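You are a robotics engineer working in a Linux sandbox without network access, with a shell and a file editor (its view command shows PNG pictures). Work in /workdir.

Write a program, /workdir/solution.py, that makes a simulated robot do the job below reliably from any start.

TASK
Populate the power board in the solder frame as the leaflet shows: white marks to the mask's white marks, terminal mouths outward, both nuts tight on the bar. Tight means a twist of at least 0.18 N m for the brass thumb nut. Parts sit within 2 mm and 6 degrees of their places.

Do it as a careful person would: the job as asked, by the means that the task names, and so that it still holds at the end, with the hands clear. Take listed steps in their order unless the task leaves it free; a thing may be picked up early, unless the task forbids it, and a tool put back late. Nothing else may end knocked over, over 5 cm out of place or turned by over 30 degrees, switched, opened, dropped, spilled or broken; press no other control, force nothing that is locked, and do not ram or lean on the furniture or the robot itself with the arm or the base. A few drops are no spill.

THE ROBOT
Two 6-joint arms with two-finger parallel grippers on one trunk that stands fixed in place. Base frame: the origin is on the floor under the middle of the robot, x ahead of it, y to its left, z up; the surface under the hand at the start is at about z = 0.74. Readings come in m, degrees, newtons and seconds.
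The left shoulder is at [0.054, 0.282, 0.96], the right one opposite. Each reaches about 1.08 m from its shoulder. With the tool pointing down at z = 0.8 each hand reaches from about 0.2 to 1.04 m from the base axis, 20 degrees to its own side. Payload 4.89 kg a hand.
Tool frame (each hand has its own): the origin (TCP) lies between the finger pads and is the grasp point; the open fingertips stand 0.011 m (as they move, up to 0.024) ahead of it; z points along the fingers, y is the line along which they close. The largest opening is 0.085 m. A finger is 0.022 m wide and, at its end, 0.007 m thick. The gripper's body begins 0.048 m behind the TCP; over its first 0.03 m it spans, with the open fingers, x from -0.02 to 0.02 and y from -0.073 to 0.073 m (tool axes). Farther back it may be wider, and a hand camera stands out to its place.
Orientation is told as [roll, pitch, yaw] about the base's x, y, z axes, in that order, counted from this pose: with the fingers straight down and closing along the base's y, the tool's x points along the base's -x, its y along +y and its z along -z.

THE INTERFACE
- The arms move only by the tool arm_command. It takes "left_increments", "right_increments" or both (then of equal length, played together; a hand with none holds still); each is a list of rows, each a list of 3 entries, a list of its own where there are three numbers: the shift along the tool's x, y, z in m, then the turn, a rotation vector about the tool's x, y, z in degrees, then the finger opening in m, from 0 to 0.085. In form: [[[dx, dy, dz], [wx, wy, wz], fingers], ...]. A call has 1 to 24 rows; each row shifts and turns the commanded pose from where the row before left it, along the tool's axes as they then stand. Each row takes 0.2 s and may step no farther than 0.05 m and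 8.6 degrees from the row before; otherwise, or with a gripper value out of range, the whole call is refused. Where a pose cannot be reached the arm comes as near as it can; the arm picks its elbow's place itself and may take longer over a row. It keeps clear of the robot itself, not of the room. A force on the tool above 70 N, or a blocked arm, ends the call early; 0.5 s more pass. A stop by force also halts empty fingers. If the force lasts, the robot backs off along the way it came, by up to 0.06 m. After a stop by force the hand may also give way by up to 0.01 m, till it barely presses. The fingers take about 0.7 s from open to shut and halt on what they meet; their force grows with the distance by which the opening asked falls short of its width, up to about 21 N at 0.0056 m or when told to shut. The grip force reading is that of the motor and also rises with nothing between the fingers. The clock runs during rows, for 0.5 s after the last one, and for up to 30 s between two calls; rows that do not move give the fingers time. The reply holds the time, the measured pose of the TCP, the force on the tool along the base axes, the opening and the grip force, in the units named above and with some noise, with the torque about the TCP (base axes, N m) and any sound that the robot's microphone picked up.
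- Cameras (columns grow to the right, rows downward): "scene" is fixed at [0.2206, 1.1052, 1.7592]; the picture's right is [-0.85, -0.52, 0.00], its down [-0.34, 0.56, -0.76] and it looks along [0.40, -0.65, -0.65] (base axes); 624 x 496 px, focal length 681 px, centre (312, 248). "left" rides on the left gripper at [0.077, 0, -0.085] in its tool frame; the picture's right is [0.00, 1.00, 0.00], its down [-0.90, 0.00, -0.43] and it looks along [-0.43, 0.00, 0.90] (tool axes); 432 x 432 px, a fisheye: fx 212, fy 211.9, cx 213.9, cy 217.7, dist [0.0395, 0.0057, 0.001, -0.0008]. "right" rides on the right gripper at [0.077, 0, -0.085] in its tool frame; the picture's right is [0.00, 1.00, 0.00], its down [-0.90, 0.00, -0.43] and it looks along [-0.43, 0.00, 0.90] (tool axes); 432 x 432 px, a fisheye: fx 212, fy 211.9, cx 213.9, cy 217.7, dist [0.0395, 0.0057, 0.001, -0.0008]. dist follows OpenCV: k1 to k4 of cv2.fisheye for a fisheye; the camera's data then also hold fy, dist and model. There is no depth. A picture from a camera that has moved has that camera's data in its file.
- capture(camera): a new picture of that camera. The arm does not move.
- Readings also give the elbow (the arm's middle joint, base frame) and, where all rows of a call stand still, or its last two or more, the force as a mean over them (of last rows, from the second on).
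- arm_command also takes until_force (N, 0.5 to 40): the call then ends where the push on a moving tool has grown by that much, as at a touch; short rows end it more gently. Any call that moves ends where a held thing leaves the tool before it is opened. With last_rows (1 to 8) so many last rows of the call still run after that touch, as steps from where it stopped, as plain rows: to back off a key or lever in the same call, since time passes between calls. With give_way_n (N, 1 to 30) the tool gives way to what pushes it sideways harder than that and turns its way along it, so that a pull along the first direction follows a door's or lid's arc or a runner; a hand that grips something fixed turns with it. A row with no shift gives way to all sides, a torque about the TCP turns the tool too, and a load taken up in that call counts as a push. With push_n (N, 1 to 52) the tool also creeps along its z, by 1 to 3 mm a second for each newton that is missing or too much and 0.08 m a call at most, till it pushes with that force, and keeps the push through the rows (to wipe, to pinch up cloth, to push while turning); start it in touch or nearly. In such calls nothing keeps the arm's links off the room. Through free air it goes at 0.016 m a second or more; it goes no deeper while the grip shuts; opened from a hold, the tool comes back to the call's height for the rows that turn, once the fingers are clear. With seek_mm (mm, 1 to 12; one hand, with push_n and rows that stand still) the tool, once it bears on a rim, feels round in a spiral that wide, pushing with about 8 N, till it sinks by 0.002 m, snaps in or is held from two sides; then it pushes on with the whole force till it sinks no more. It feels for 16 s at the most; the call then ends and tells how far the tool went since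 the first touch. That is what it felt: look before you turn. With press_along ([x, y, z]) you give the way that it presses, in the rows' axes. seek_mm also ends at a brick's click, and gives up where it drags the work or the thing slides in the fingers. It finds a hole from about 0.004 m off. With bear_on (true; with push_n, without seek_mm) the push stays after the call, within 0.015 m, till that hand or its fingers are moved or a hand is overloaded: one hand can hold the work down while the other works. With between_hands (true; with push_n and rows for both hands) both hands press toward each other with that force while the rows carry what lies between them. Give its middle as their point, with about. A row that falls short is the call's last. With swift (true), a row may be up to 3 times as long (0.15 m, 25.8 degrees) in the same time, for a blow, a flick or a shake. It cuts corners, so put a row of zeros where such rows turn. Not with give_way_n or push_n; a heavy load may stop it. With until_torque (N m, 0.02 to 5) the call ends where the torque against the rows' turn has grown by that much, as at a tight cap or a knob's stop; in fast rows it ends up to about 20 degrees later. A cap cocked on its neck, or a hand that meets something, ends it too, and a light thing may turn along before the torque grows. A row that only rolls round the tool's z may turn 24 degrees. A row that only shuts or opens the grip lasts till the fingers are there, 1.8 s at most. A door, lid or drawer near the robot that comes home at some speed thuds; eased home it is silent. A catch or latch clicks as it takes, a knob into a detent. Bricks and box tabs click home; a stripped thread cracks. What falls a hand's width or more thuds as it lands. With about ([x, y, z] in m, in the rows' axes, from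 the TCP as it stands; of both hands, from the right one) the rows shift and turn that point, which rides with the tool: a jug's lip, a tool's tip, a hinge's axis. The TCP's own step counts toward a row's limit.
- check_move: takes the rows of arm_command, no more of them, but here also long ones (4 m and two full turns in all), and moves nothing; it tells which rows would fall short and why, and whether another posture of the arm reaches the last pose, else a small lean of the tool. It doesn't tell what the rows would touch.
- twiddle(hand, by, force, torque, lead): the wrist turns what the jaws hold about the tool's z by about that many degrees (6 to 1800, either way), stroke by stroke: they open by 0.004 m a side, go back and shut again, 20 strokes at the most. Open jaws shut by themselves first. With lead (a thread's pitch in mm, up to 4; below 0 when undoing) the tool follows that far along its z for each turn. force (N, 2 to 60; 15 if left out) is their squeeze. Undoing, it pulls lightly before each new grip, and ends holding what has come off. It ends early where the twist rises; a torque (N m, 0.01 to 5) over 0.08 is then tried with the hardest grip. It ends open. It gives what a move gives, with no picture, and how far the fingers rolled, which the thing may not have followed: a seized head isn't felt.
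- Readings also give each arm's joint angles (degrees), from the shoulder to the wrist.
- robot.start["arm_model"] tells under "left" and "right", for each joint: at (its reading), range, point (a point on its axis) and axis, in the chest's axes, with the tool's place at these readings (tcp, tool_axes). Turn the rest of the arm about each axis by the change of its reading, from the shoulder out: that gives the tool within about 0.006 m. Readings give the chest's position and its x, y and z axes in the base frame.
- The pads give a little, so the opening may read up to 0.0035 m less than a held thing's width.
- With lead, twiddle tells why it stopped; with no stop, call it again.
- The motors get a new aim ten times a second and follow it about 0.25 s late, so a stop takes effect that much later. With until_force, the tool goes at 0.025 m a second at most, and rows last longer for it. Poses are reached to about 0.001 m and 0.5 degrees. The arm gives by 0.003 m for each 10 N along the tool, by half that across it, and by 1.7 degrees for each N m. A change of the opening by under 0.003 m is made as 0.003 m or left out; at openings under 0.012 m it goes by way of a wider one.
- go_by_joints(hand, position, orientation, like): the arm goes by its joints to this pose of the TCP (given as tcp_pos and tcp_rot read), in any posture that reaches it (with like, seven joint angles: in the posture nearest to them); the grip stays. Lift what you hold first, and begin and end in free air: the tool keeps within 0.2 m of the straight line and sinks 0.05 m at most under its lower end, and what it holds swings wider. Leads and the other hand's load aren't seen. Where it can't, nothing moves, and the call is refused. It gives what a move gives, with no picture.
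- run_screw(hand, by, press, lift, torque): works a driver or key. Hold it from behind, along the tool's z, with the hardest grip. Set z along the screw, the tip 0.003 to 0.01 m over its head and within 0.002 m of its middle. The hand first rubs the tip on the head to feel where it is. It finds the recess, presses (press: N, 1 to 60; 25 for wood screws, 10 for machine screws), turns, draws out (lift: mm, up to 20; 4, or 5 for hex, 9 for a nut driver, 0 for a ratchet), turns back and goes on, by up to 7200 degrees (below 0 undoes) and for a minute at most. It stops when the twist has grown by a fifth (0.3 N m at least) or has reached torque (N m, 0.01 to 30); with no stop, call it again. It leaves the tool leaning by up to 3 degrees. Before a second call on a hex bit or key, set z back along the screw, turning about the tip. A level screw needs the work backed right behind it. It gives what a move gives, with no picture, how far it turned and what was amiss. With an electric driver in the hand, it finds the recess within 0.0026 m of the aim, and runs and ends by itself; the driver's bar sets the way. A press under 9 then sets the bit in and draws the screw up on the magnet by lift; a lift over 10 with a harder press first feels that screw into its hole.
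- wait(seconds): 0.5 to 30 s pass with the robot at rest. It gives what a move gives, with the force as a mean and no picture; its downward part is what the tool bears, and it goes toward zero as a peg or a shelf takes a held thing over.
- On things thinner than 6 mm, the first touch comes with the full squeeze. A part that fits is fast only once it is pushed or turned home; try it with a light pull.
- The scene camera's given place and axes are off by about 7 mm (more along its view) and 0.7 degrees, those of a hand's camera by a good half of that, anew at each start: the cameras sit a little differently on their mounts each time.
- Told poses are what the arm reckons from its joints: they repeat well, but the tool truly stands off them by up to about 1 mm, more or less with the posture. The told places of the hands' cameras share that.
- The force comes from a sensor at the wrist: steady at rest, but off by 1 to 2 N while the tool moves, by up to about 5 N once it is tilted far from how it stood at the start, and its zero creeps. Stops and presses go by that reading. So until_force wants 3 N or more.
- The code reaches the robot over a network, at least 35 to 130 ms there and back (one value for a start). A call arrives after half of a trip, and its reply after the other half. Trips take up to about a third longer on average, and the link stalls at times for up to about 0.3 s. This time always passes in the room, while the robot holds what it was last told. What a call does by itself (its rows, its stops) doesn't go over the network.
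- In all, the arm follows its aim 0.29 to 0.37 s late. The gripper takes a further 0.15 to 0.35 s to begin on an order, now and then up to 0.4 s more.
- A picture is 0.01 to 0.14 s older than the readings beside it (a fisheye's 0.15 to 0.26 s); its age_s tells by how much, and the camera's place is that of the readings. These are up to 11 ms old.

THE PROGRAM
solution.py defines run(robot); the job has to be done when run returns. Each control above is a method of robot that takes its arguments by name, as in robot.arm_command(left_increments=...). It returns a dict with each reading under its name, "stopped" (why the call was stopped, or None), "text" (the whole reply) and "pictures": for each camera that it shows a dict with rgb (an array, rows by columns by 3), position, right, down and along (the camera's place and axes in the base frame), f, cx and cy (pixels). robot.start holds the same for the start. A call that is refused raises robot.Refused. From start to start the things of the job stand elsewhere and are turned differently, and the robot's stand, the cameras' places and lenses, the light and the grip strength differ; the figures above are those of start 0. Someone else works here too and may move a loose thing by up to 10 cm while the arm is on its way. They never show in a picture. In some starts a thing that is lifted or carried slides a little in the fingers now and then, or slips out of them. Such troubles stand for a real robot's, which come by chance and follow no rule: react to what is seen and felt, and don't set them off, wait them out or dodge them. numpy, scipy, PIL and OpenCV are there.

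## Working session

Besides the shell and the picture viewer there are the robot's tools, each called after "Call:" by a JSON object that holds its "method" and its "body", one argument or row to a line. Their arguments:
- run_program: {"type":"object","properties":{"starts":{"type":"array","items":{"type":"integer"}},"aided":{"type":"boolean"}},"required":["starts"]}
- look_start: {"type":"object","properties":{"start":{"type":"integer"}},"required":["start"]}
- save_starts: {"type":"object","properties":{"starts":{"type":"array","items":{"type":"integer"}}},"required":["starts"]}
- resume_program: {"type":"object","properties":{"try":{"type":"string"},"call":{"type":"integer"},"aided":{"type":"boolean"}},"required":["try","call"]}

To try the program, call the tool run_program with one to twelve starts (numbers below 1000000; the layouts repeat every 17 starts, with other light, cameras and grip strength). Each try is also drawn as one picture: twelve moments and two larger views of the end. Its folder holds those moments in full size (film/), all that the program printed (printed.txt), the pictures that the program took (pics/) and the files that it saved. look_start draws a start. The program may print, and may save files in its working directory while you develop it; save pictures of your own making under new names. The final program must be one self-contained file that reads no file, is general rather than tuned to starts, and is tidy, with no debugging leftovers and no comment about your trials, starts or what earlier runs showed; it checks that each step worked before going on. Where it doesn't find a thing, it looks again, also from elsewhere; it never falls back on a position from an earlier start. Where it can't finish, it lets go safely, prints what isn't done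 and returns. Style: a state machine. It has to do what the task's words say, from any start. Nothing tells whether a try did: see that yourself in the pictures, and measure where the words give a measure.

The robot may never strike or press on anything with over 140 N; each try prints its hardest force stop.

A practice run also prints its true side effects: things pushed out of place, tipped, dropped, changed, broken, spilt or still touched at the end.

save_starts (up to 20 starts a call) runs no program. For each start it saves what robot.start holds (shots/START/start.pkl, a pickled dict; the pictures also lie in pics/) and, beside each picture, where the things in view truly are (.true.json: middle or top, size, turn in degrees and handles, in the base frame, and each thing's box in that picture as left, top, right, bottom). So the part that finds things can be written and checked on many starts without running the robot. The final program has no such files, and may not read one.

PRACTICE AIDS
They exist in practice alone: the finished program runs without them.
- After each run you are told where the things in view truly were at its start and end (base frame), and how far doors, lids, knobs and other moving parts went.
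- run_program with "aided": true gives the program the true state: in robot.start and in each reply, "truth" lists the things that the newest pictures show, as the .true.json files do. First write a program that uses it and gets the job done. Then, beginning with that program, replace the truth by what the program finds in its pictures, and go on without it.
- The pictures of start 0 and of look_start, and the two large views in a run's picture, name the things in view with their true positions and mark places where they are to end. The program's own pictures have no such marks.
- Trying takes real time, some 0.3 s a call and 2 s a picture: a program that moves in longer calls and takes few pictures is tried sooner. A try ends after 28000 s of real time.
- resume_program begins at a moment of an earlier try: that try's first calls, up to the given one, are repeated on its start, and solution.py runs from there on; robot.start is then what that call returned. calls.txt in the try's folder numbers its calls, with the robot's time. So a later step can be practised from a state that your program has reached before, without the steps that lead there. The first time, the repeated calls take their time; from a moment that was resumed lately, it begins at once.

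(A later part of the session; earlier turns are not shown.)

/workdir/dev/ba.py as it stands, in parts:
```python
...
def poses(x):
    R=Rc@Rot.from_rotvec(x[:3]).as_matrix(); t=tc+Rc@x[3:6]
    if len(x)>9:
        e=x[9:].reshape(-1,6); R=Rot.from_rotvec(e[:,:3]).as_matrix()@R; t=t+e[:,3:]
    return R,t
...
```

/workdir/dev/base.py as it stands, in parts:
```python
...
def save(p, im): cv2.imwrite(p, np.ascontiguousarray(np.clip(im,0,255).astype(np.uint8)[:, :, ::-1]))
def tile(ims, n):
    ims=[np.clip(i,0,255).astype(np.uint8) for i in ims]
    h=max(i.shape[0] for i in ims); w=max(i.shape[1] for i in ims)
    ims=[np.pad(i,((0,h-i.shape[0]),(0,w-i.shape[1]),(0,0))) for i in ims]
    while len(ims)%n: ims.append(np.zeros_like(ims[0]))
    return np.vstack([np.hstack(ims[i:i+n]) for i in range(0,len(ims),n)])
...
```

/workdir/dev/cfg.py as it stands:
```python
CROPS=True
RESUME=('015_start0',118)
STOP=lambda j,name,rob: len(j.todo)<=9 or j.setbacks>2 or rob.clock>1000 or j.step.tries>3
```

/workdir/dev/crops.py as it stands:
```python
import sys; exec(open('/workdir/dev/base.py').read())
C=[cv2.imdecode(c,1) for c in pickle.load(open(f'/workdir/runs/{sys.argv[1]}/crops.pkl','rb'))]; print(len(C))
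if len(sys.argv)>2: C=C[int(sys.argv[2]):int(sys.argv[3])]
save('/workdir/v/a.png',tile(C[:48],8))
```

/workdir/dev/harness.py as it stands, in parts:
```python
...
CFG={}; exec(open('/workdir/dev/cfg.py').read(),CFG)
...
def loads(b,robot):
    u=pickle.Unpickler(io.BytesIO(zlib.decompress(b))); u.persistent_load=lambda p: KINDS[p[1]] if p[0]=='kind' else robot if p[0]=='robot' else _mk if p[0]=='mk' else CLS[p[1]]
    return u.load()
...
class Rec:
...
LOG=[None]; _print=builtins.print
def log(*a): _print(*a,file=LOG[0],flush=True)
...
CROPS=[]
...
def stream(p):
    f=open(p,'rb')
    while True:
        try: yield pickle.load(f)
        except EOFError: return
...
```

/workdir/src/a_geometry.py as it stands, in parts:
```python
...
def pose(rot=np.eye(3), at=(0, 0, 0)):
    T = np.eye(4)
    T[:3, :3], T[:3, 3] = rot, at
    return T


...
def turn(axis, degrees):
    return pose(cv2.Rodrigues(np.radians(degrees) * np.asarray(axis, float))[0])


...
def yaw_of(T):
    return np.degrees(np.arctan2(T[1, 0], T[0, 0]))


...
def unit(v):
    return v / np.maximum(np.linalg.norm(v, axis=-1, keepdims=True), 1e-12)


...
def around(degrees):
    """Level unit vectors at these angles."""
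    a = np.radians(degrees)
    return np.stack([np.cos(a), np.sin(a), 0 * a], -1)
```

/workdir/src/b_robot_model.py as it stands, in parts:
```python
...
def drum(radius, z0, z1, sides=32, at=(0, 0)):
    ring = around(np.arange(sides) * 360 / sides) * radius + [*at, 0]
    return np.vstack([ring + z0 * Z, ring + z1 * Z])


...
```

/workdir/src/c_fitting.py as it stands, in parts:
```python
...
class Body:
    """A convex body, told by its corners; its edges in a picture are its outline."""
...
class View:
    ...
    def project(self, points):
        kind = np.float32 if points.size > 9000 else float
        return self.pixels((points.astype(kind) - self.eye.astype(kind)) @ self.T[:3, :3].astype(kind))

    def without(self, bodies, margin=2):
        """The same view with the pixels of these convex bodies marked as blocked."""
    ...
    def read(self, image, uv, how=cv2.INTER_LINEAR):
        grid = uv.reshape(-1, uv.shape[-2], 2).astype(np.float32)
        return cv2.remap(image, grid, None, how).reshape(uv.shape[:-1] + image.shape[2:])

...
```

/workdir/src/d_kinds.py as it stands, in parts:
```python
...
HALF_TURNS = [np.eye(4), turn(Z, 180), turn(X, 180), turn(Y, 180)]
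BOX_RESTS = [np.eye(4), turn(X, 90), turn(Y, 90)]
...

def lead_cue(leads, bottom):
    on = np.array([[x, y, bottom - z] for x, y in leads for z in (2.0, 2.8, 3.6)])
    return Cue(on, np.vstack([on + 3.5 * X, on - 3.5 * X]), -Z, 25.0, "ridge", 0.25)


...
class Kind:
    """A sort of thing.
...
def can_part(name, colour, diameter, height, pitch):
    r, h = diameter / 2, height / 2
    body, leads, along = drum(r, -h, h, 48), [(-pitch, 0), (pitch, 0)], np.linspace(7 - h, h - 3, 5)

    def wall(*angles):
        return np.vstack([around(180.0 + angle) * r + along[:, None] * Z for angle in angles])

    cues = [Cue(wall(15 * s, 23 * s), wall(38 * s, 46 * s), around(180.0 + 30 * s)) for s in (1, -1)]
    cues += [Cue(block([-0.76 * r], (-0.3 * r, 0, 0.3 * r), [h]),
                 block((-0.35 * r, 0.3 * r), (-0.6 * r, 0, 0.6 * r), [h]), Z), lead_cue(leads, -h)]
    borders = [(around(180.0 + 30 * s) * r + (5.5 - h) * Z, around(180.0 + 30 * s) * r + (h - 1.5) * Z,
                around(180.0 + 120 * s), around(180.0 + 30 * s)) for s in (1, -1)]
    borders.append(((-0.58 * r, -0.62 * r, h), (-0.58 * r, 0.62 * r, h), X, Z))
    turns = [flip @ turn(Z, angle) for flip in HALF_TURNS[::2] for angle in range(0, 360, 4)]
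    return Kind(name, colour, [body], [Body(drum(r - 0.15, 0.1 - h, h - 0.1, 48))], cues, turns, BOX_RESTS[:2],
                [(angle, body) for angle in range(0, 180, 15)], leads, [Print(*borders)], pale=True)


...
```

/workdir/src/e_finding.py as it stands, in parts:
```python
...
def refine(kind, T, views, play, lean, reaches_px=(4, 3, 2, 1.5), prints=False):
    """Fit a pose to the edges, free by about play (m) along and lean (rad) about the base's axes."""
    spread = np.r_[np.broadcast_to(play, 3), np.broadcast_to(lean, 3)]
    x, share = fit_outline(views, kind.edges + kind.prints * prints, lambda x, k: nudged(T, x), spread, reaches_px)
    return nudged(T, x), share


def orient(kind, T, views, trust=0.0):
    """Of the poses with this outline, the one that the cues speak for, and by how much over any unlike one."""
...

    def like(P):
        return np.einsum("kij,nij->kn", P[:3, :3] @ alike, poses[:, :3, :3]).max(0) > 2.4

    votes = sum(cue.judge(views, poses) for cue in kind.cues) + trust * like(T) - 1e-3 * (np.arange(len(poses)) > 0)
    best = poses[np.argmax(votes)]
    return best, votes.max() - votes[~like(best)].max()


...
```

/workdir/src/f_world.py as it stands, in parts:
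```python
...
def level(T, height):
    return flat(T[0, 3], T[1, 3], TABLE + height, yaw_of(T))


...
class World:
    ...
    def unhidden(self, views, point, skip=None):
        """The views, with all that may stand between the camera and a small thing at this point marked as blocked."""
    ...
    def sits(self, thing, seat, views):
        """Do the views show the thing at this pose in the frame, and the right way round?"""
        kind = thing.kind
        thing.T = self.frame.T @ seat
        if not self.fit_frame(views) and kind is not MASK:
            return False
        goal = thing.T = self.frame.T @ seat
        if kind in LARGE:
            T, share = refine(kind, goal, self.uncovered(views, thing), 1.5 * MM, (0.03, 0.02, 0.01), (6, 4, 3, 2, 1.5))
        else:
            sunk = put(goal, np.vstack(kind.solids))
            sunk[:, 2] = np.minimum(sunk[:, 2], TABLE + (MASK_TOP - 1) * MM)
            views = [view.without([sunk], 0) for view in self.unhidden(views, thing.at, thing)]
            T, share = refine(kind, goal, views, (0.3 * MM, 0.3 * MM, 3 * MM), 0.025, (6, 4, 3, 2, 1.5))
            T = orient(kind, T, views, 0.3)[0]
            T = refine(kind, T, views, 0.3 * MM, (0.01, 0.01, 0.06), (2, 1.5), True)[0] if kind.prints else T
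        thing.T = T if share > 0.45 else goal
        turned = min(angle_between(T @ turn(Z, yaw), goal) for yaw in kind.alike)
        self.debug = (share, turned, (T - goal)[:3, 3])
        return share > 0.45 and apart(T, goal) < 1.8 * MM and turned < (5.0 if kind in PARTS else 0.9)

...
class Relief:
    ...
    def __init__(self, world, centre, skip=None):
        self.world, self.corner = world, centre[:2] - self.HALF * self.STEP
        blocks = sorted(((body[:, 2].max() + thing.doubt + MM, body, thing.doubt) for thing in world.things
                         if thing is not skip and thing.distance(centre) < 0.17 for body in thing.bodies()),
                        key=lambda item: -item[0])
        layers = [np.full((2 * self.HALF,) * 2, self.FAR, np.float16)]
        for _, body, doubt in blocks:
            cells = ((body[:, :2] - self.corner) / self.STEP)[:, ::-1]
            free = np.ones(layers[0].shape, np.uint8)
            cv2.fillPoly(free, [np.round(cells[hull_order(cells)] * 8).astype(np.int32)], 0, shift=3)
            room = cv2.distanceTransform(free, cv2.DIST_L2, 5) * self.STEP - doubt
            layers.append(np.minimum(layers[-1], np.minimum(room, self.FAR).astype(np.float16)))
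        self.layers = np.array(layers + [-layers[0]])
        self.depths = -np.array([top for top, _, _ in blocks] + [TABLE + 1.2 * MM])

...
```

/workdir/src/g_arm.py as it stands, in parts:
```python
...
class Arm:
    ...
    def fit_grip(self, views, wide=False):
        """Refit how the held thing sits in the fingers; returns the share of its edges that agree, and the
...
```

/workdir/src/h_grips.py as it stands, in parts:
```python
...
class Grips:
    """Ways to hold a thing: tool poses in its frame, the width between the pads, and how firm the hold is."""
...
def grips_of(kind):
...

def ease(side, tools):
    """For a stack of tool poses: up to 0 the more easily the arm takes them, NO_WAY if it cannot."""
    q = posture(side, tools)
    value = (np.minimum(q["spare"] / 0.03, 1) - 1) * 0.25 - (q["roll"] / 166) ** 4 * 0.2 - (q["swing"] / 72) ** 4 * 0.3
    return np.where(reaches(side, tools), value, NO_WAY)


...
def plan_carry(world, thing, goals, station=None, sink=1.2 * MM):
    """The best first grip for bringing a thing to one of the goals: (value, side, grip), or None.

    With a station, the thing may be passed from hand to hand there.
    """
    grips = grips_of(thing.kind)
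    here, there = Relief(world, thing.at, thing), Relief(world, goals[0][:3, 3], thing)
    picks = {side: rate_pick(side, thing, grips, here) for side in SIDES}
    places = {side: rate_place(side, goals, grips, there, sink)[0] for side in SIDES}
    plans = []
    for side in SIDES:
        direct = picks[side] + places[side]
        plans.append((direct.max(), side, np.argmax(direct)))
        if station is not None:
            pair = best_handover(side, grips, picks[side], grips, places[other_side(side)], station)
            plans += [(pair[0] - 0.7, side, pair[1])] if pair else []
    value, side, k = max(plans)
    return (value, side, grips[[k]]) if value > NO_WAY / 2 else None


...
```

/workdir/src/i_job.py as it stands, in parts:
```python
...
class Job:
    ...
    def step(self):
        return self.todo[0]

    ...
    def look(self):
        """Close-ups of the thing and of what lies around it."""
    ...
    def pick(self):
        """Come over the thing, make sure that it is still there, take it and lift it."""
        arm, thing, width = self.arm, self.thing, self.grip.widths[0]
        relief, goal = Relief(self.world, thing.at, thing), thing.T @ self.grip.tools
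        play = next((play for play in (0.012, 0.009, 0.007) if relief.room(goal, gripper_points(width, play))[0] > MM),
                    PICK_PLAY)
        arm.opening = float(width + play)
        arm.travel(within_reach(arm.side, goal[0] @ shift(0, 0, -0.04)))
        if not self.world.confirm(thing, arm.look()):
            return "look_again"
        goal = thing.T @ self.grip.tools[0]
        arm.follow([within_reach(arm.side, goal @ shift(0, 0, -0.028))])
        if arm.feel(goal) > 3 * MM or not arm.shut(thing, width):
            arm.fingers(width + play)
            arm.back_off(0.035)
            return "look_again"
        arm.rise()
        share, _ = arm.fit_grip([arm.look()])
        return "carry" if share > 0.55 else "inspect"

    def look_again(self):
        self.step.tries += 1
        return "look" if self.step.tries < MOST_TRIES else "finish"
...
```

```bash
cd /workdir; cat runs/017_start0/log.txt; python3 dev/crops.py 017_start0
```

```text
#118 t292 CHOOSE large capacitor
#118 t292 LOOK large capacitor
    identify black [1032.  214.] large capacitor@[1029.  222.  752.] z[ 0.34  0.94 -0.  ] x[ 0.9  -0.32 -0.31] m1.38 s1.5
    identify grey [948. 146.] None
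#126 t305 PLAN large capacitor
#126 t305 CHOOSE large capacitor
#126 t305 LOOK large capacitor
    identify black [1040.  224.] large capacitor@[1029.  222.  753.] z[0.32 0.95 0.01] x[ 0.9  -0.31 -0.3 ] m1.38 s2.0
    identify grey [948. 146.] None
#134 t322 PLAN large capacitor
    plan left tilt 26 w [25.] merit [1.22] spot [690.   80.  752.7]
#134 t322 PICK large capacitor
    confirm True [ 0.1 -0.2 -0.2]
    feel short -0.0
    shut True gap 24.8 width 25.0 F [ 1.5 -3.1 -0.7]
    fit_grip left 1 share 0.99 move [0.  0.1 0.3] [-19.7   0.7  -0.6] off [0. 0. 0.] gap 24.8
#141 t341 CARRY large capacitor
#141 t341 SET_DOWN large capacitor
#141 t341 PUT_ASIDE large capacitor
    fit_grip left 1 share 0.93 move [ 0.1 -0.1 -0.1] [18.3  1.8  0.1] off [0. 0. 0.] gap 24.8
    #146 left {'until_force': 3.0} F[0.9, -1.8, 0.5] row 19 (left hand): the force on the tool changed by as much as was asked; the commanded pose now lies on the row's line, as far along as the tool got 
    feel short 2.7
#148 t358 LOOK_AGAIN large capacitor
#148 t358 LOOK large capacitor
    identify black [706.  10.] large capacitor@[701.  -0. 752.] z[-0.01 -1.    0.  ] x[-0.55  0.   -0.84] m1.49 s1.4
#156 t374 PLAN large capacitor
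    plan right tilt 3 w [25.] merit [1.5] spot None
#157 t381 PICK large capacitor
    confirm True [-1.1 -1.  -0.1]
    feel short -0.5
    shut True gap 24.8 width 25.0 F [0.4 0.5 1. ]
    fit_grip right 1 share 0.94 move [ 0.7 -0.4 -0.9] [12.2  1.4  0.2] off [0. 0. 0.] gap 24.8
#164 t393 CARRY large capacitor
#164 t393 HAND_OVER large capacitor
    fit_grip right 2 share 0.89 move [-0.3  0.   0.4] [ 1.1 -1.4  0.2] off [ 0.4  0.4 -0.5] gap 24.8
    feel short 0.1
    shut True gap 24.8 width 25.0 F [-0.4 -1.4 -0.8]
    fit_grip left 2 share 0.79 move [-0.5 -0.2 -0.1] [0.9 1.5 2.3] off [-0.3 -0.5  0.1] gap 24.8
#179 t420 CARRY large capacitor
#179 t420 PUT_IN large capacitor
    fit_grip left 1 share 0.87 move [-0.5  0.1  0.3] [ -4.1   2.9 -13.5] off [0. 0. 0.] gap 24.8
    fit_large mask 1 0.90 [0.5 0.1 0.4] yaw 0.17
    #183 left {'until_force': 4.0} F[1.4, -1.9, 1.0] row 18 (left hand): the force on the tool changed by as much as was asked; the commanded pose now lies on the row's line, as far along as the tool got 
    feel short 2.6
    seat True off [ 0.3 -0.7  1.1] F [ 1.4 -1.9  1. ] tilt 19
#185 t432 CHECK large capacitor
    fit_large mask 1 0.90 [ 0.3 -0.1  0.4] yaw 0.02
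    sits False 1 0.74 35.55 [ 0.3 -0.4  0.7]
    fit_large mask 3 0.69 [-0.1 -0.1  0.1] yaw 0.01
    sits False 3 0.75 34.86 [0.3 0.3 0.8]
#192 t442 LOOK_AGAIN large capacitor
STOP stop rule
26
```

View /workdir/v/a.png

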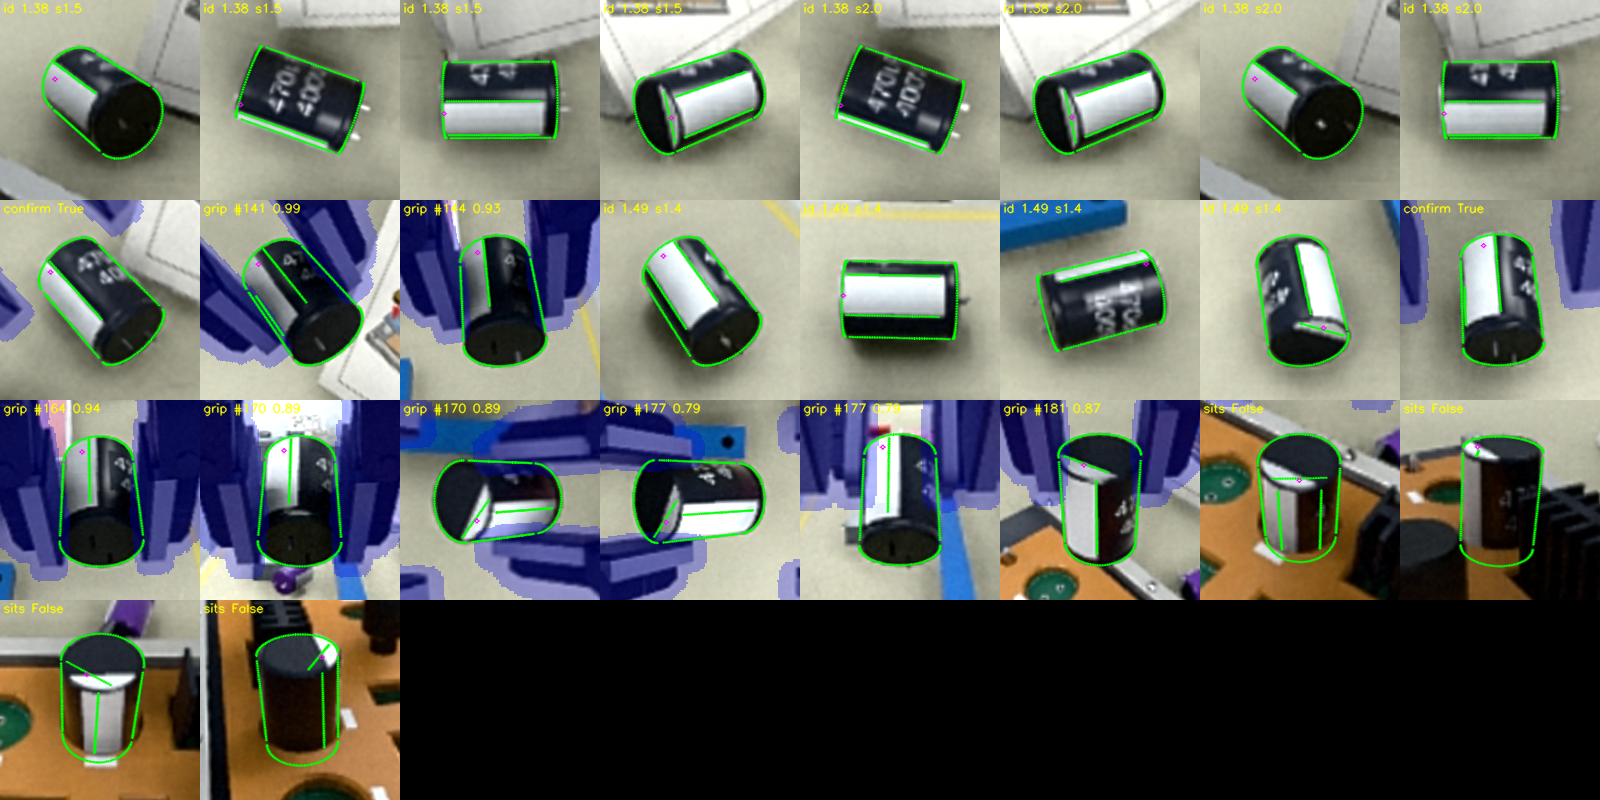

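```bash
cd /workdir; python3 - <<'E'
p='src/d_kinds.py'; s=open(p).read()
s=s.replace('''def lead_cue(''','''class Stripe:
    """A white stripe on a round thing, about its -x: on a ring of spots it spans half degrees to either side."""

    STEP = 3
    TURNS = [flip @ turn(Z, angle) for flip in HALF_TURNS[::2] for angle in range(0, 360, 3)]

    def __init__(self, radius, heights, half, on_top=False):
        outward = around(np.arange(180.0, 540, self.STEP))[:, None]
        self.spots = (outward * radius + np.array(heights)[:, None] * Z) * MM
        self.normals, self.half = outward * 0 + Z if on_top else outward, round(half / self.STEP)

    def judge(self, views, T):
        """Like a cue's, for a pose in all TURNS."""
        return np.concatenate([self.votes(views, base) for base in T[::len(self.spots)]])

    def votes(self, views, T):
        def ahead(values, steps):
            return np.array([np.roll(values, -k) for k in steps])

        spots, total, weights = put(T, self.spots), 0.0, 0.25
        for view in views:
            uv, ray = view.project(spots), view.eye - spots
            clear = view.clear(uv)
            light = np.sum(view.read(view.map("light"), uv) * clear, 1) / np.maximum(clear.sum(1), 1)
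            seen = np.mean(clear * np.clip(np.sum(unit(ray) * (self.normals @ T[:3, :3].T), 2) - 0.2, 0, 0.5), 1)
            seen *= min(0.16 / np.linalg.norm(ray.mean((0, 1))), 1.2) ** 2
            for side in (1, -1):
                within, beyond = (side * (self.half + way * np.arange(1, 5)) for way in (-1, 1))
                rise = np.log(ahead(light, within).mean(0) + 15) - np.log(ahead(light, beyond).mean(0) + 15)
                weight = ahead(seen, np.r_[within[:2], beyond[:2]]).min(0) * (ahead(seen, [within[3], beyond[3]]).min(0) > 0)
                total, weights = total + weight * (np.clip(rise / 1.1, -0.3, 1.8) - 0.3), weights + weight
            dark = ahead(seen * np.clip((70 - light) / 30, 0, 1), range(2 - self.half, self.half - 1)).mean(0)
            total, weights = total - 2 * dark, weights + dark
        return total / weights


def lead_cue(''')
a=s.index('    body, leads, along = drum(r'); b=s.index('    borders = [(around')
s=s[:a]+'''    body, leads = drum(r, -h, h, 48), [(-pitch, 0), (pitch, 0)]
    cues = [Stripe(r, np.linspace(6.5 - h, h - 2.5, 9), 30), Stripe(0.78 * r, [h], 42, True), lead_cue(leads, -h)]
'''+s[b:]
s=s.replace('''    turns = [flip @ turn(Z, angle) for flip in HALF_TURNS[::2] for angle in range(0, 360, 4)]
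    return Kind(name, colour, [body], [Body(drum(r - 0.15, 0.1 - h, h - 0.1, 48))], cues, turns, BOX_RESTS[:2],''','''    return Kind(name, colour, [body], [Body(drum(r - 0.15, 0.1 - h, h - 0.1, 48))], cues, Stripe.TURNS, BOX_RESTS[:2],''')
open(p,'w').write(s)
p='src/e_finding.py'; s=open(p).read()
s=s.replace('''    def like(P):
        return np.einsum("kij,nij->kn", P[:3, :3] @ alike, poses[:, :3, :3]).max(0) > 2.4

    votes = sum(cue.judge(views, poses) for cue in kind.cues) + trust * like(T) - 1e-3 * (np.arange(len(poses)) > 0)
    best = poses[np.argmax(votes)]
    return best, votes.max() - votes[~like(best)].max()
''','''    def nearness(P):
        traces = np.einsum("kij,nij->kn", P[:3, :3] @ alike, poses[:, :3, :3]).max(0)
        return np.maximum(1 - np.arccos(np.clip((traces - 1) / 2, -1, 1)) / 0.7, 0)

    votes = sum(cue.judge(views, poses) for cue in kind.cues) + trust * nearness(T) - 1e-3 * (np.arange(len(poses)) > 0)
    best = poses[np.argmax(votes)]
    return best, votes.max() - votes[nearness(best) == 0].max()
''')
open(p,'w').write(s)
E
cat > dev/rep.py <<'E'
# replay a run offline (robot replies as recorded) and show the log: rep.py RUN FROMCALL [TOCALL] [grep]
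import sys,re
exec(open('/workdir/dev/harness.py').read()); LOG[0]=io.StringIO(); CFG['CROPS']=True
to=int(sys.argv[3]) if len(sys.argv)>3 else 1e9
rd=sys.argv[1]; n0=int(sys.argv[2])
CFG.pop('STOP',0)
snaps=[(k,s) for k,s,b in stream(f'/workdir/runs/{rd}/snaps.pkl') if n0<=k<to]
calls={k:(name,kw,r) for k,name,kw,r in stream(f'/workdir/runs/{rd}/calls.pkl')}; calls[0]=calls[min(calls)]
want=sys.argv[5].split(',') if len(sys.argv)>5 else None
for k,s,b in stream(f'/workdir/runs/{rd}/snaps.pkl'):
    if n0<=k<to and (s in want if want else s not in('choose','plan','carry','look_again')):
        j=loads(b,Rec(None,k,calls))
        try: log('   ->',getattr(j,s)())
        except (Stop,Setback) as e: log('STOP',e)
for l in LOG[0].getvalue().split('\n'):
    if re.search(sys.argv[4] if len(sys.argv)>4 else '.',l): _print(l[:170])
if CROPS: save('/workdir/v/a.png',tile(CROPS[:48],8))
E
python3 dev/rep.py 017_start0 126 200 'fit_grip|sits|identify black'
```

```text
    identify black [1040.  224.] large capacitor@[1029.  222.  753.] z[0.32 0.95 0.01] x[ 0.9  -0.31 -0.3 ] m1.38 s1.0
    fit_grip left 1 share 0.99 move [0.1 0.2 0.3] [-2.2  0.6 -0.3] off [0. 0. 0.] gap 24.8
    fit_grip left 1 share 0.93 move [ 0.  -0.1 -0.1] [18.5  2.   0.1] off [0. 0. 0.] gap 24.8
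    identify black [706.  10.] large capacitor@[701.  -0. 752.] z[-0.01 -1.    0.  ] x[-0.54  0.   -0.84] m1.49 s1.2
    fit_grip right 1 share 0.94 move [ 0.8 -0.3 -0.9] [1.2 1.6 1. ] off [0. 0. 0.] gap 24.8
    fit_grip right 2 share 0.89 move [-0.3  0.2  0.6] [-11.9  -1.9   0.3] off [ 0.5  0.3 -0.3] gap 24.8
    fit_grip left 2 share 0.77 move [-1.   0.   0.3] [0.3 4.7 0.1] off [ 0.1 -0.4  0.3] gap 24.8
    fit_grip left 1 share 0.87 move [-0.4  0.2  0.2] [ -4.2   2.9 -14. ] off [0. 0. 0.] gap 24.8
    sits False 1 0.74 14.38 [ 0.3 -0.4  0.7]
    sits True 3 0.75 4.05 [0.3 0.4 0.8]
```

View /workdir/v/a.png

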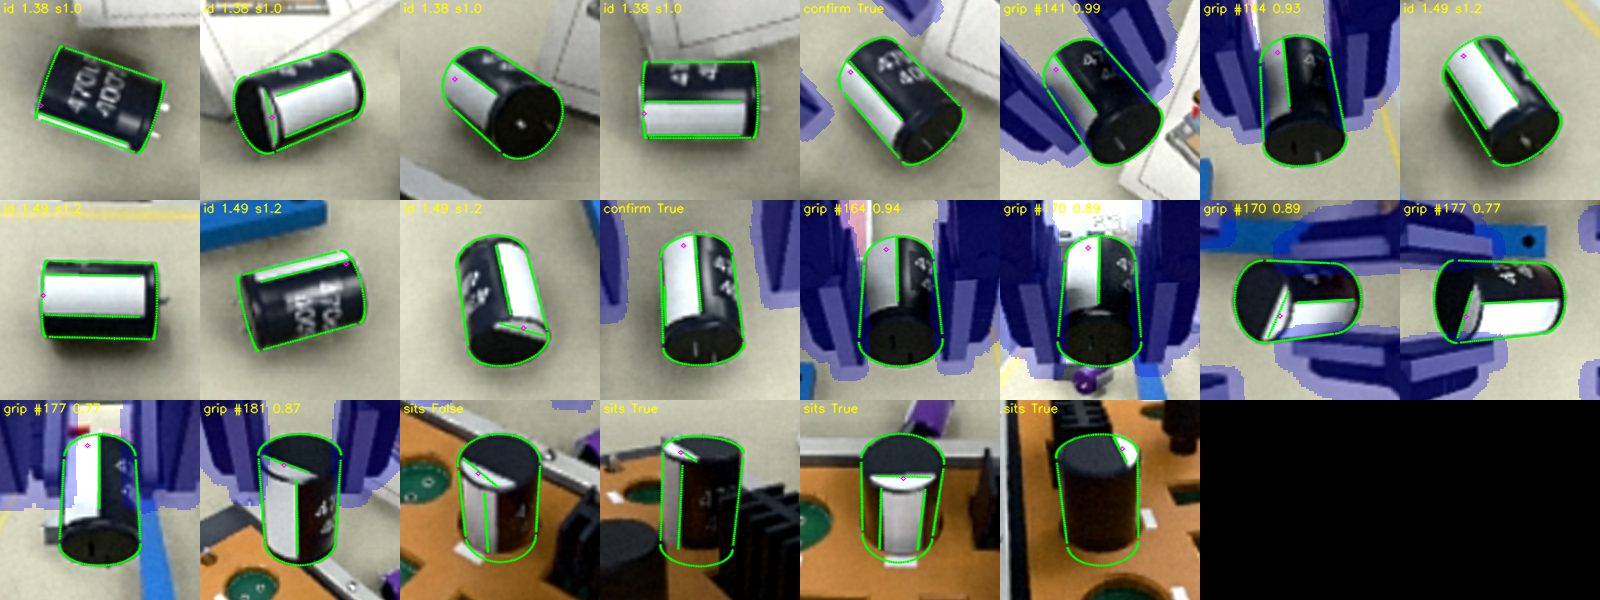

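```bash
cd /workdir; head -2 runs/017_start0/calls.txt; tail -1 runs/017_start0/calls.txt; python3 - <<'E'
p='src/f_world.py'; s=open(p).read()
s=s.replace('''            views = [view.without([sunk], 0) for view in self.unhidden(views, thing.at, thing)]
            T, share = refine(kind, goal, views, (0.3 * MM, 0.3 * MM, 3 * MM), 0.025, (6, 4, 3, 2, 1.5))
            T = orient(kind, T, views, 0.3)[0]
            T = refine(kind, T, views, 0.3 * MM, (0.01, 0.01, 0.06), (2, 1.5), True)[0] if kind.prints else T
''','''            views = self.unhidden(views, thing.at, thing)
            T, share = refine(kind, goal, [view.without([sunk], 0) for view in views], (0.3 * MM, 0.3 * MM, 3 * MM),
                              0.025, (6, 4, 3, 2, 1.5))
            T = orient(kind, T, views, 0.3)[0]
            T = refine(kind, T, views, 0.05 * MM, (0.002, 0.002, 0.06), (2, 1.5), True)[0] if kind.prints else T
''')
s=s.replace("+ [TABLE + 1.2 * MM])","+ [TABLE + 0.8 * MM])")
open(p,'w').write(s)
p='src/h_grips.py'; s=open(p).read()
s=s.replace('''def ease(side, tools):''','''def grips_for(thing):
    """The grips of its kind; on a round thing that lies, so turned that some of them close level."""
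    grips, up = grips_of(thing.kind), thing.T[2, :3]
    if not thing.kind.prints or abs(up[2]) > 0.9:
        return grips
    return Grips(turn(Z, np.degrees(np.arctan2(up[1], up[0]))) @ grips.tools, grips.widths, grips.merits)


def ease(side, tools):''')
s=s.replace("    grips = grips_of(thing.kind)\n","    grips = grips_for(thing)\n")
open(p,'w').write(s)
p='src/i_job.py'; s=open(p).read()
s=s.replace('''        arm.rise()
        share, _ = arm.fit_grip([arm.look()])
        return "carry" if share > 0.55 else "inspect"
''','''        arm.rise()
        share, _ = arm.fit_grip([arm.look()])
        if self.spot is not None and thing.kind.prints:
            self.spot = self.spot @ turn(Z, yaw_of(self.grip.tools[0] @ arm.grip))
        return "carry" if share > 0.55 else "inspect"
''')
open(p,'w').write(s)
E
python3 dev/rep.py 017_start0 185 200 'fit_grip|sits|identify black'
cat > dev/cfg.py <<'E'
CROPS=True
RESUME=('017_start0',185,'check')
STOP=lambda j,name,rob: len(j.todo)<=7 or j.setbacks>2 or rob.clock>1300 or j.step.tries>5
E
```

```text
1 2.3 s arm_command
2 4.8 s arm_command
192 441.7 s capture
    sits True 1 0.74 1.0 [ 0.2 -0.4  0.7]
```

Call:
{"method": "resume_program", "body": {
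  "try": "017_start0",
  "call": 185
}}

```text
start 0: the program ran to its end; ended at 1286 s after 400 calls; force stops 0; side effects: none; picture: runs/018_start0/film.png
truly, at the start (base frame, m): solder frame middle [0.895, 0.1, 0.769], turned -90.0 degrees; blue transformer middle [0.774, 0.28, 0.756], turned 3.0 degrees; large black capacitor middle [1.028, 0.22, 0.753], turned -20.0 degrees; large black capacitor middle [0.854, -0.14, 0.755], turned 88.0 degrees; upright copper choke middle [0.686, -0.014, 0.757], turned 98.0 degrees; red film capacitor middle [0.688, -0.09, 0.746], turned 99.0 degrees; red film capacitor middle [0.689, 0.496, 0.746], turned -1.0 degrees; purple capacitor middle [1.006, 0.13, 0.749], turned -106.0 degrees; purple capacitor middle [0.713, 0.142, 0.749], turned 148.0 degrees; black relay middle [0.78, 0.521, 0.753], turned 84.0 degrees; black relay middle [0.673, -0.204, 0.753], turned -149.0 degrees; grey terminal block middle [0.693, 0.169, 0.747], turned 85.0 degrees; grey terminal block middle [0.716, -0.344, 0.747], turned 84.0 degrees; bare power board middle [0.962, 0.515, 0.757], turned -155.0 degrees; brown placement mask middle [0.94, -0.222, 0.757], turned -91.0 degrees; blue hold-down bar middle [0.752, 0.111, 0.747], turned -91.0 degrees
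truly, at the end (base frame, m): solder frame middle [0.894, 0.099, 0.769], turned -90.0 degrees; blue transformer middle [0.895, 0.169, 0.762], turned -90.0 degrees; large black capacitor middle [0.938, 0.142, 0.766], turned 2.0 degrees; large black capacitor middle [0.938, 0.179, 0.766], turned 2.0 degrees; upright copper choke middle [0.937, 0.056, 0.763], turned 90.0 degrees; red film capacitor middle [0.895, 0.129, 0.759], turned 180.0 degrees; red film capacitor middle [0.937, 0.019, 0.759], turned -90.0 degrees; purple capacitor middle [0.894, 0.061, 0.762], turned 86.0 degrees; purple capacitor middle [0.895, 0.023, 0.762], turned 8.0 degrees; black relay middle [0.78, 0.521, 0.753], turned 84.0 degrees; black relay middle [0.673, -0.204, 0.753], turned -149.0 degrees; grey terminal block middle [0.693, 0.169, 0.747], turned 85.0 degrees; grey terminal block middle [0.716, -0.344, 0.747], turned 84.0 degrees; bare power board middle [0.894, 0.099, 0.765], turned -90.0 degrees; brown placement mask middle [0.894, 0.099, 0.77], turned -90.0 degrees; blue hold-down bar middle [0.752, 0.111, 0.747], turned -91.0 degrees
left ['purple capacitor', 'terminal', 'terminal', 'relay', 'relay', 'bar', 'nut', 'nut'] setbacks 0 {'hand_over': 6, 'put_aside': 2, 'look_again': 3, 'inspect': 1, 'survey': 4} real 1058 cpu 156
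```

```bash
cd /workdir; cat > dev/lg.sh <<'E'
#!/bin/bash
# short log: lg.sh RUN [from-call] [to-call]
awk -v a=${2:-0} -v b=${3:-99999} '/^#/{n=substr($1,2)+0} n>=a&&n<=b' /workdir/runs/$1/log.txt | sed -E 's/ row [0-9]+ \((left|right) hand\): / /; s/the force on the tool changed by as much as was asked.*/touch/; s/; the commanded pose.*//; s/large capacitor/big/g; s/ capacitor//g; s/off \[0\. 0\. 0\.\] //; s/ +/ /g; s/\[ /[/g; s/ \]/]/g' | grep -v -E "until_force.*touch|CARRY|CHOOSE|LOOK_AGAIN|PLAN " | cut -c1-140
E
chmod +x dev/lg.sh; dev/lg.sh 018_start0 | grep -v -E "identify.*None|fit_large (foam|bar)" | head -190
```

```text
#185 t432 CHECK big
 fit_large mask 1 0.90 [0.4 0.1 0.5] yaw -0.01
 sits True 1 0.71 0.85 [0.2 -0.3 0.7]
#186 t432 LOOK big
 identify black [840. -136.] big@[848. -141. 752.] z[1. -0.07 0.01] x[0.07 0.99 -0.15] m1.64 s1.1
 plan right tilt 0 w [25.] merit [1.5] spot None
#195 t450 PICK big
 confirm True [-0.5 -0.2 0.1]
 feel short 0.5
 shut True gap 24.4 width 25.0 F [0.6 -0.1 0.4]
 fit_grip right 1 share 1.00 move [-0.1 -0.3 -0.7] [-1.8 1.8 0.2] gap 24.4
#202 t467 HAND_OVER big
 fit_grip right 2 share 0.94 move [-0.1 0. 0.4] [-9.1 -2.6 0.5] off [0.4 -0.3 -0.2] gap 24.4
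 feel short -0.2
 shut True gap 24.8 width 25.0 F [-0.5 -1.3 -1.3]
 fit_grip left 2 share 0.93 move [-0.6 -0.4 -0.4] [2.5 1.4 8.9] off [-0.1 -0.6 0.2] gap 24.8
#216 t492 PUT_IN big
 fit_grip left 1 share 0.80 move [0.6 -0.2 -0.8] [0.3 -3. 1.8] gap 24.8
 fit_large mask 1 0.77 [-0.5 -0.1 0.1] yaw -0.19
 feel short 3.2
 seat True off [-0.5 -0.5 -2.1] F [0.1 1.7 6.7] tilt 13
#224 t525 CHECK big
 fit_large mask 1 0.68 [0.1 0.2 0.1] yaw -0.12
 sits True 1 0.73 1.21 [-0.2 -0.2 0.8]
#225 t525 LOOK film
 identify red [688. 494.] film@[689. 494. 746.] z[-0. -1. -0.03] x[1. -0. 0.01] m1.68 s2.3
 plan left tilt 2 w [27.] merit [1.42] spot None
#233 t540 PICK film
 confirm True [0.3 0. -0.1]
 feel short 0.2
 shut True gap 26.8 width 27.0 F [-0.1 -0.3 0.6]
 fit_grip left 1 share 1.00 move [-0.5 -0. 0.1] [0.2 4.6 -0.3] gap 26.8
#240 t553 SET_DOWN film
#240 t553 PUT_ASIDE film
 fit_grip left 1 share 1.00 move [-0. 0. 0.] [0. 0.4 -0.] gap 26.8
 feel short 2.6
#246 t568 LOOK film
 identify red [690. 0.] film@[690. 1. 746.] z[-0.87 0.5 0.01] x[-0.5 -0.87 -0.01] m1.71 s1.7
 plan right tilt 1 w [27.] merit [1.42] spot None
#255 t591 PICK film
 confirm True [-0.8 -1. 0.1]
 feel short 0.1
 shut True gap 26.8 width 27.0 F [2.2 0.3 0.5]
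 fit_grip right 1 share 1.00 move [-0.5 -0.2 0.8] [0.3 0.3 -0.1] gap 26.8
#262 t603 HAND_OVER film
 fit_grip right 2 share 0.97 move [0.3 -0.1 -0.6] [0.3 3.4 0.2] off [-0. -0.2 0.2] gap 26.8
 feel short -0.2
 shut True gap 12.3 width 12.0 F [-0.7 -1.2 -1.8]
 fit_grip left 2 share 0.99 move [-1.2 0. 0.1] [-0.2 -0.4 0.1] off [-0.7 0.1 0.1] gap 12.3
#276 t624 PUT_IN film
 fit_grip left 1 share 0.95 move [-0.9 -0. 0.6] [0. -1.1 -0.] gap 12.0
 fit_large mask 1 0.99 [-1. -0.4 0.2] yaw -0.11
 feel short 4.8
 seat True off [0.3 0.1 -2.6] F [-3.9 -3.9 7.1] tilt 48
#283 t654 CHECK film
 fit_large mask 1 0.94 [-1. -0.3 0.4] yaw 0.01
 sits False 1 0.43 0.28 [0. 0. -0.4]
 fit_large mask 3 0.63 [0.9 0.5 0.1] yaw 0.11
 sits True 3 0.84 1.23 [0.5 -0.1 0.1]
#290 t665 LOOK film
 identify red [690. -88.] film@[691. -89. 746.] z[0.99 0.16 -0.] x[-0.16 0.99 0.] m1.73 s2.2
 plan right tilt 0 w [27.] merit [1.23] spot None
#299 t687 PICK film
 confirm True [-0.8 -1.2 -0.2]
 feel short 0.0
 shut True gap 26.8 width 27.0 F [1. 1. 1.5]
 fit_grip right 1 share 0.92 move [-0.7 -0. -0.] [-0.1 0.7 0.1] gap 26.8
#306 t699 HAND_OVER film
 fit_grip right 2 share 0.99 move [0.1 0. -0.] [-0.2 2.1 0.] off [-0. -0. -0.2] gap 26.8
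 feel short 0.1
 shut True gap 27.2 width 27.0 F [0.2 -1.9 -2.3]
 fit_grip left 2 share 0.90 move [-0.2 -0.1 -0.2] [0.3 1. -0.4] off [-0.3 0.1 -0.3] gap 27.2
#320 t722 PUT_IN film
 fit_grip left 1 share 1.00 move [-0.5 -0. 0.7] [-0. 1.8 -0.1] gap 27.2
 fit_large mask 1 0.91 [0.4 0.2 1.] yaw 0.03
 feel short 6.0
 #325 left {'push_n': 8, 'seek_mm': 3} F[-0.3, -0.7, 0.9] it sank and bears again, or is held from two sides
 seat True off [-0.1 0.6 -1.3] F [-0.3 -0.7 0.9] tilt 3
#327 t735 CHECK film
 fit_large mask 1 0.83 [-0.2 1.3 0.8] yaw -0.12
 sits True 1 0.74 1.79 [0.2 0.1 -0.9]
#328 t735 LOOK transformer
 identify blue [774. 280.] transformer@[774. 280. 758.] z[0. -0. 1.] x[1. 0.06 -0.] m1.84 s1.0
 plan left tilt 1 w [33.] merit [1.5] spot None
#336 t750 PICK transformer
 confirm True [-0.2 0.1 -0.2]
 feel short 0.4
 shut True gap 32.8 width 33.0 F [-0.8 -0.1 2.7]
 fit_grip left 1 share 1.00 move [-0. -0.1 0.3] [0.4 -2.7 -0.4] gap 32.8
#343 t764 PUT_IN transformer
 fit_grip left 1 share 0.95 move [0.1 0. -0.1] [0.1 -0.1 0.1] gap 32.8
 fit_large mask 1 0.90 [-0. -0.2 0.5] yaw -0.07
 feel short 1.1
 seat True off [0.5 -0.4 -0.4] F [-0.7 0.3 2.] tilt 3
#349 t777 CHECK transformer
 fit_large mask 1 0.85 [-0.1 -0.3 0.3] yaw 0.03
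 sits True 1 0.72 1.59 [0.1 0.3 -0.6]
#350 t777 LOOK purple
 identify purple [1010. 130.] purple@[1008. 131. 749.] z[0.96 -0.29 0.01] x[0. 0.02 1.] m1.16 s0.3
 plan left tilt 15 w [18.] merit [1.41] spot None
#358 t788 PICK purple
 confirm True [-2.7 0.9 -0.3]
 feel short 0.3
 shut True gap 17.9 width 18.0 F [0.5 -2.1 -0.4]
 fit_grip left 1 share 1.00 move [-0.8 0.2 -1.1] [27.5 147.5 99.2] gap 17.9
#365 t806 SET_DOWN purple
#365 t806 PUT_ASIDE purple
 fit_grip left 1 share 0.81 move [-0.2 0.1 -0.] [19.1 0.7 -5.4] gap 17.9
 feel short 3.4
#371 t820 LOOK purple
 identify purple [692. 2.] purple@[690. 4. 749.] z[-1. -0.01 -0.02] x[0.02 -0.99 -0.17] m1.76 s0.7
 plan right tilt 1 w [18.] merit [1.33] spot None
#381 t845 PICK purple
 confirm True [-1.1 -1.1 0.]
 feel short -0.2
 shut True gap 17.9 width 18.0 F [0.9 1. 1.2]
 fit_grip right 1 share 0.97 move [0.2 -0.3 -0.7] [16.7 3.4 -1.] gap 17.9
#388 t857 HAND_OVER purple
 fit_grip right 2 share 0.96 move [-0.2 -0. 0.3] [-1.3 -0.9 -0.4] off [0.8 -0.1 0.1] gap 17.9
 feel short -0.1
 shut True gap 17.9 width 18.0 F [-1. -2.1 -1.5]
 fit_grip left 2 share 0.96 move [-0.2 0. -0.7] [-0.5 -0.3 9.2] off [-0.4 -0.3 0.1] gap 17.9
#402 t881 PUT_IN purple
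 fit_grip left 1 share 0.92 move [0.1 -0. -0.1] [-0.1 -0.4 -14.1] gap 17.9
 fit_large mask 1 0.95 [-0.6 0. 0.7] yaw 0.03
 feel short 6.7
 seat False off [-0.2 -0. -4.1] F [-2.9 -2.7 8.7] tilt 1
#408 t910 INSPECT purple
 fit_grip left 2 share 0.90 move [-0.7 -0. -4.] [0.7 0.2 14.] off [0.3 0.4 0.1] gap 17.9
#416 t928 PUT_IN purple
 fit_grip left 1 share 0.98 move [0. 0. 0.1] [-0.2 -0.4 -19.5] gap 17.9
 fit_large mask 1 0.96 [0.2 0. 1.1] yaw -0.02
 feel short 5.5
 #421 left {'push_n': 8, 'seek_mm': 3} F[-1.0, 0.4, 1.2] it sank and bears again, or is held from two sides
 seat True off [-0.9 -1.9 -2.1] F [-1. 0.4 1.2] tilt 1
#423 t951 CHECK purple
 fit_large mask 1 0.93 [-0. -1. 0.8] yaw 0.07
 sits False 1 0.82 7.64 [0.1 -0.1 0.1]
 fit_large mask 3 0.73 [0.4 -0.1 0.3] yaw 0.05
 sits True 3 0.58 4.02 [-0.5 0.5 0.2]
#430 t962 LOOK purple
 identify purple [714. 144.] purple@[715. 145. 749.] z[0.51 0.86 -0.] x[-0.86 0.51 0.01] m1.71 s1.6
 identify grey [694. 170.] terminal@[695. 170. 747.] z[1. -0.09 0.] x[0.09 1. 0.] m1.84 s1.1
 plan right tilt 0 w [18.] merit [1.1] spot None
#439 t986 PICK purple
 confirm True [-0.8 -1.2 -0.1]
 feel short 0.2
 shut True gap 17.9 width 18.0 F [0.9 1.8 1.6]
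 fit_grip right 1 share 0.94 move [-0.5 -0.4 -0.7] [8.2 0.3 0.5] gap 17.9
#446 t999 HAND_OVER purple
 fit_grip right 2 share 0.77 move [-0.8 -0.1 1.] [-24.5 -2.8 -0.3] off [-0.2 0.1 0.2] gap 17.9
#453 t1014 HAND_OVER purple
 fit_grip right 2 share 0.85 move [0.2 0.3 -0.2] [-0.6 0.4 -0.3] off [0.4 0.1 -0.2] gap 17.5
 feel short -0.2
 shut True gap 17.9 width 18.0 F [-2.1 -2.3 -1.3]
 fit_grip left 2 share 0.96 move [-1.2 -0.1 0.1] [4.9 3.2 15.7] off [0.1 0.2 0.4] gap 17.9
#467 t1036 PUT_IN purple
 fit_grip left 1 share 0.95 move [0. 0.1 -0.] [4.2 0.8 12.3] gap 17.9
 fit_large mask 1 0.85 [-0.3 -0. 0.2] yaw -0.11
 feel short 2.6
 seat True off [0.5 0.3 1.1] F [0.1 -2. 0.2] tilt 19
#474 t1052 CHECK purple
 fit_large mask 1 0.91 [0.2 0.6 0.4] yaw 0.05
 sits False 1 0.86 9.02 [0.2 0.1 0.]
 fit_large mask 3 0.71 [0.2 -0.3 0.5] yaw 0.04
 sits False 3 0.72 7.43 [-0. -0.3 0.3]
#481 t1062 LOOK purple
#489 t1072 SURVEY purple
 fit_large mask 4 0.72 [0.4 0.1 0.4] yaw -0.05
 identify brass [770. -70.] nut@[770. -70. 750.] z[0. -0. 1.] x[1. 0.03 -0.] m1.80 s0.7
 identify brass [710. 234.] nut@[708. 234. 751.] z[0. 0. 1.] x[1. 0.04 -0.] m1.87 s0.6
 identify black [782. 522.] relay@[778. 522. 755.] z[-0.19 0.02 0.98] x[0.09 1. -0.] m1.30 s0.2
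 identify black [674. -204.] relay@[673. -204. 756.] z[-0. -0. 1.] x[-0.86 -0.51 -0.] m1.51 s0.3
 identify grey [718. -344.] terminal@[717. -345. 748.] z[1. -0.09 0.] x[0.09 1. -0.] m1.57 s0.5
 identify grey [696. 168.] terminal@[695. 169. 748.] z[0.99 -0.12 0.04] x[0.12 0.99 0.01] m1.50 s0.8
#521 t1127 SURVEY purple
 fit_large mask 4 0.79 [-0.1 -0. 0.4] yaw 0.09
 identify brass [708. 236.] nut@[708. 235. 751.] z[0. -0. 1.] x[1. 0.05 -0.] m1.93 s0.6
 identify brass [770. -70.] nut@[770. -70. 750.] z[0. 0. 1.] x[1. -0.01 -0.] m1.77 s0.5
 identify black [782. 522.] relay@[780. 521. 754.] z[-0.91 0.09 -0.4] x[0.17 0.97 -0.16] m1.32 s0.0
 identify black [672. -204.] relay@[673. -204. 756.] z[-0. -0. 1.] x[-0.86 -0.51 -0.] m1.61 s0.3
 identify grey [718. -346.] terminal@[717. -345. 748.] z[1. -0.07 0.] x[0.07 1. 0.] m1.55 s0.6
 identify grey [696. 170.] terminal@[695. 169. 748.] z[1. -0.09 0.03] x[0.09 1. 0.] m1.48 s0.7
#553 t1209 SURVEY purple
 fit_large mask 4 0.80 [-0. -0.1 0.5] yaw 0.04
 identify brass [710. 236.] nut@[708. 235. 750.] z[0.14 -0.05 0.99] x[0.99 0.11 -0.13] m1.84 s0.4
 identify brass [770. -70.] nut@[770. -70. 750.] z[0. 0. 1.] x[1. -0.01 -0.] m1.72 s0.6
 identify black [782. 524.] relay@[778. 523. 757.] z[-0.01 0.04 1.] x[0.11 0.99 -0.04] m1.52 s0.5
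 identify black [1082. -128.] big@[1069. -142. 752.] z[-0.03 1. 0.02] x[0.91 0.03 -0.42] m0.95 s0.1
 identify black [670. -206.] relay@[673. -204. 755.] z[0.01 0.02 1.] x[-0.86 -0.51 0.02] m1.55 s0.2
```

```bash
cd /workdir; python3 dev/rep.py 018_start0 350 485 'XXX'
```

```text
(no output)
```

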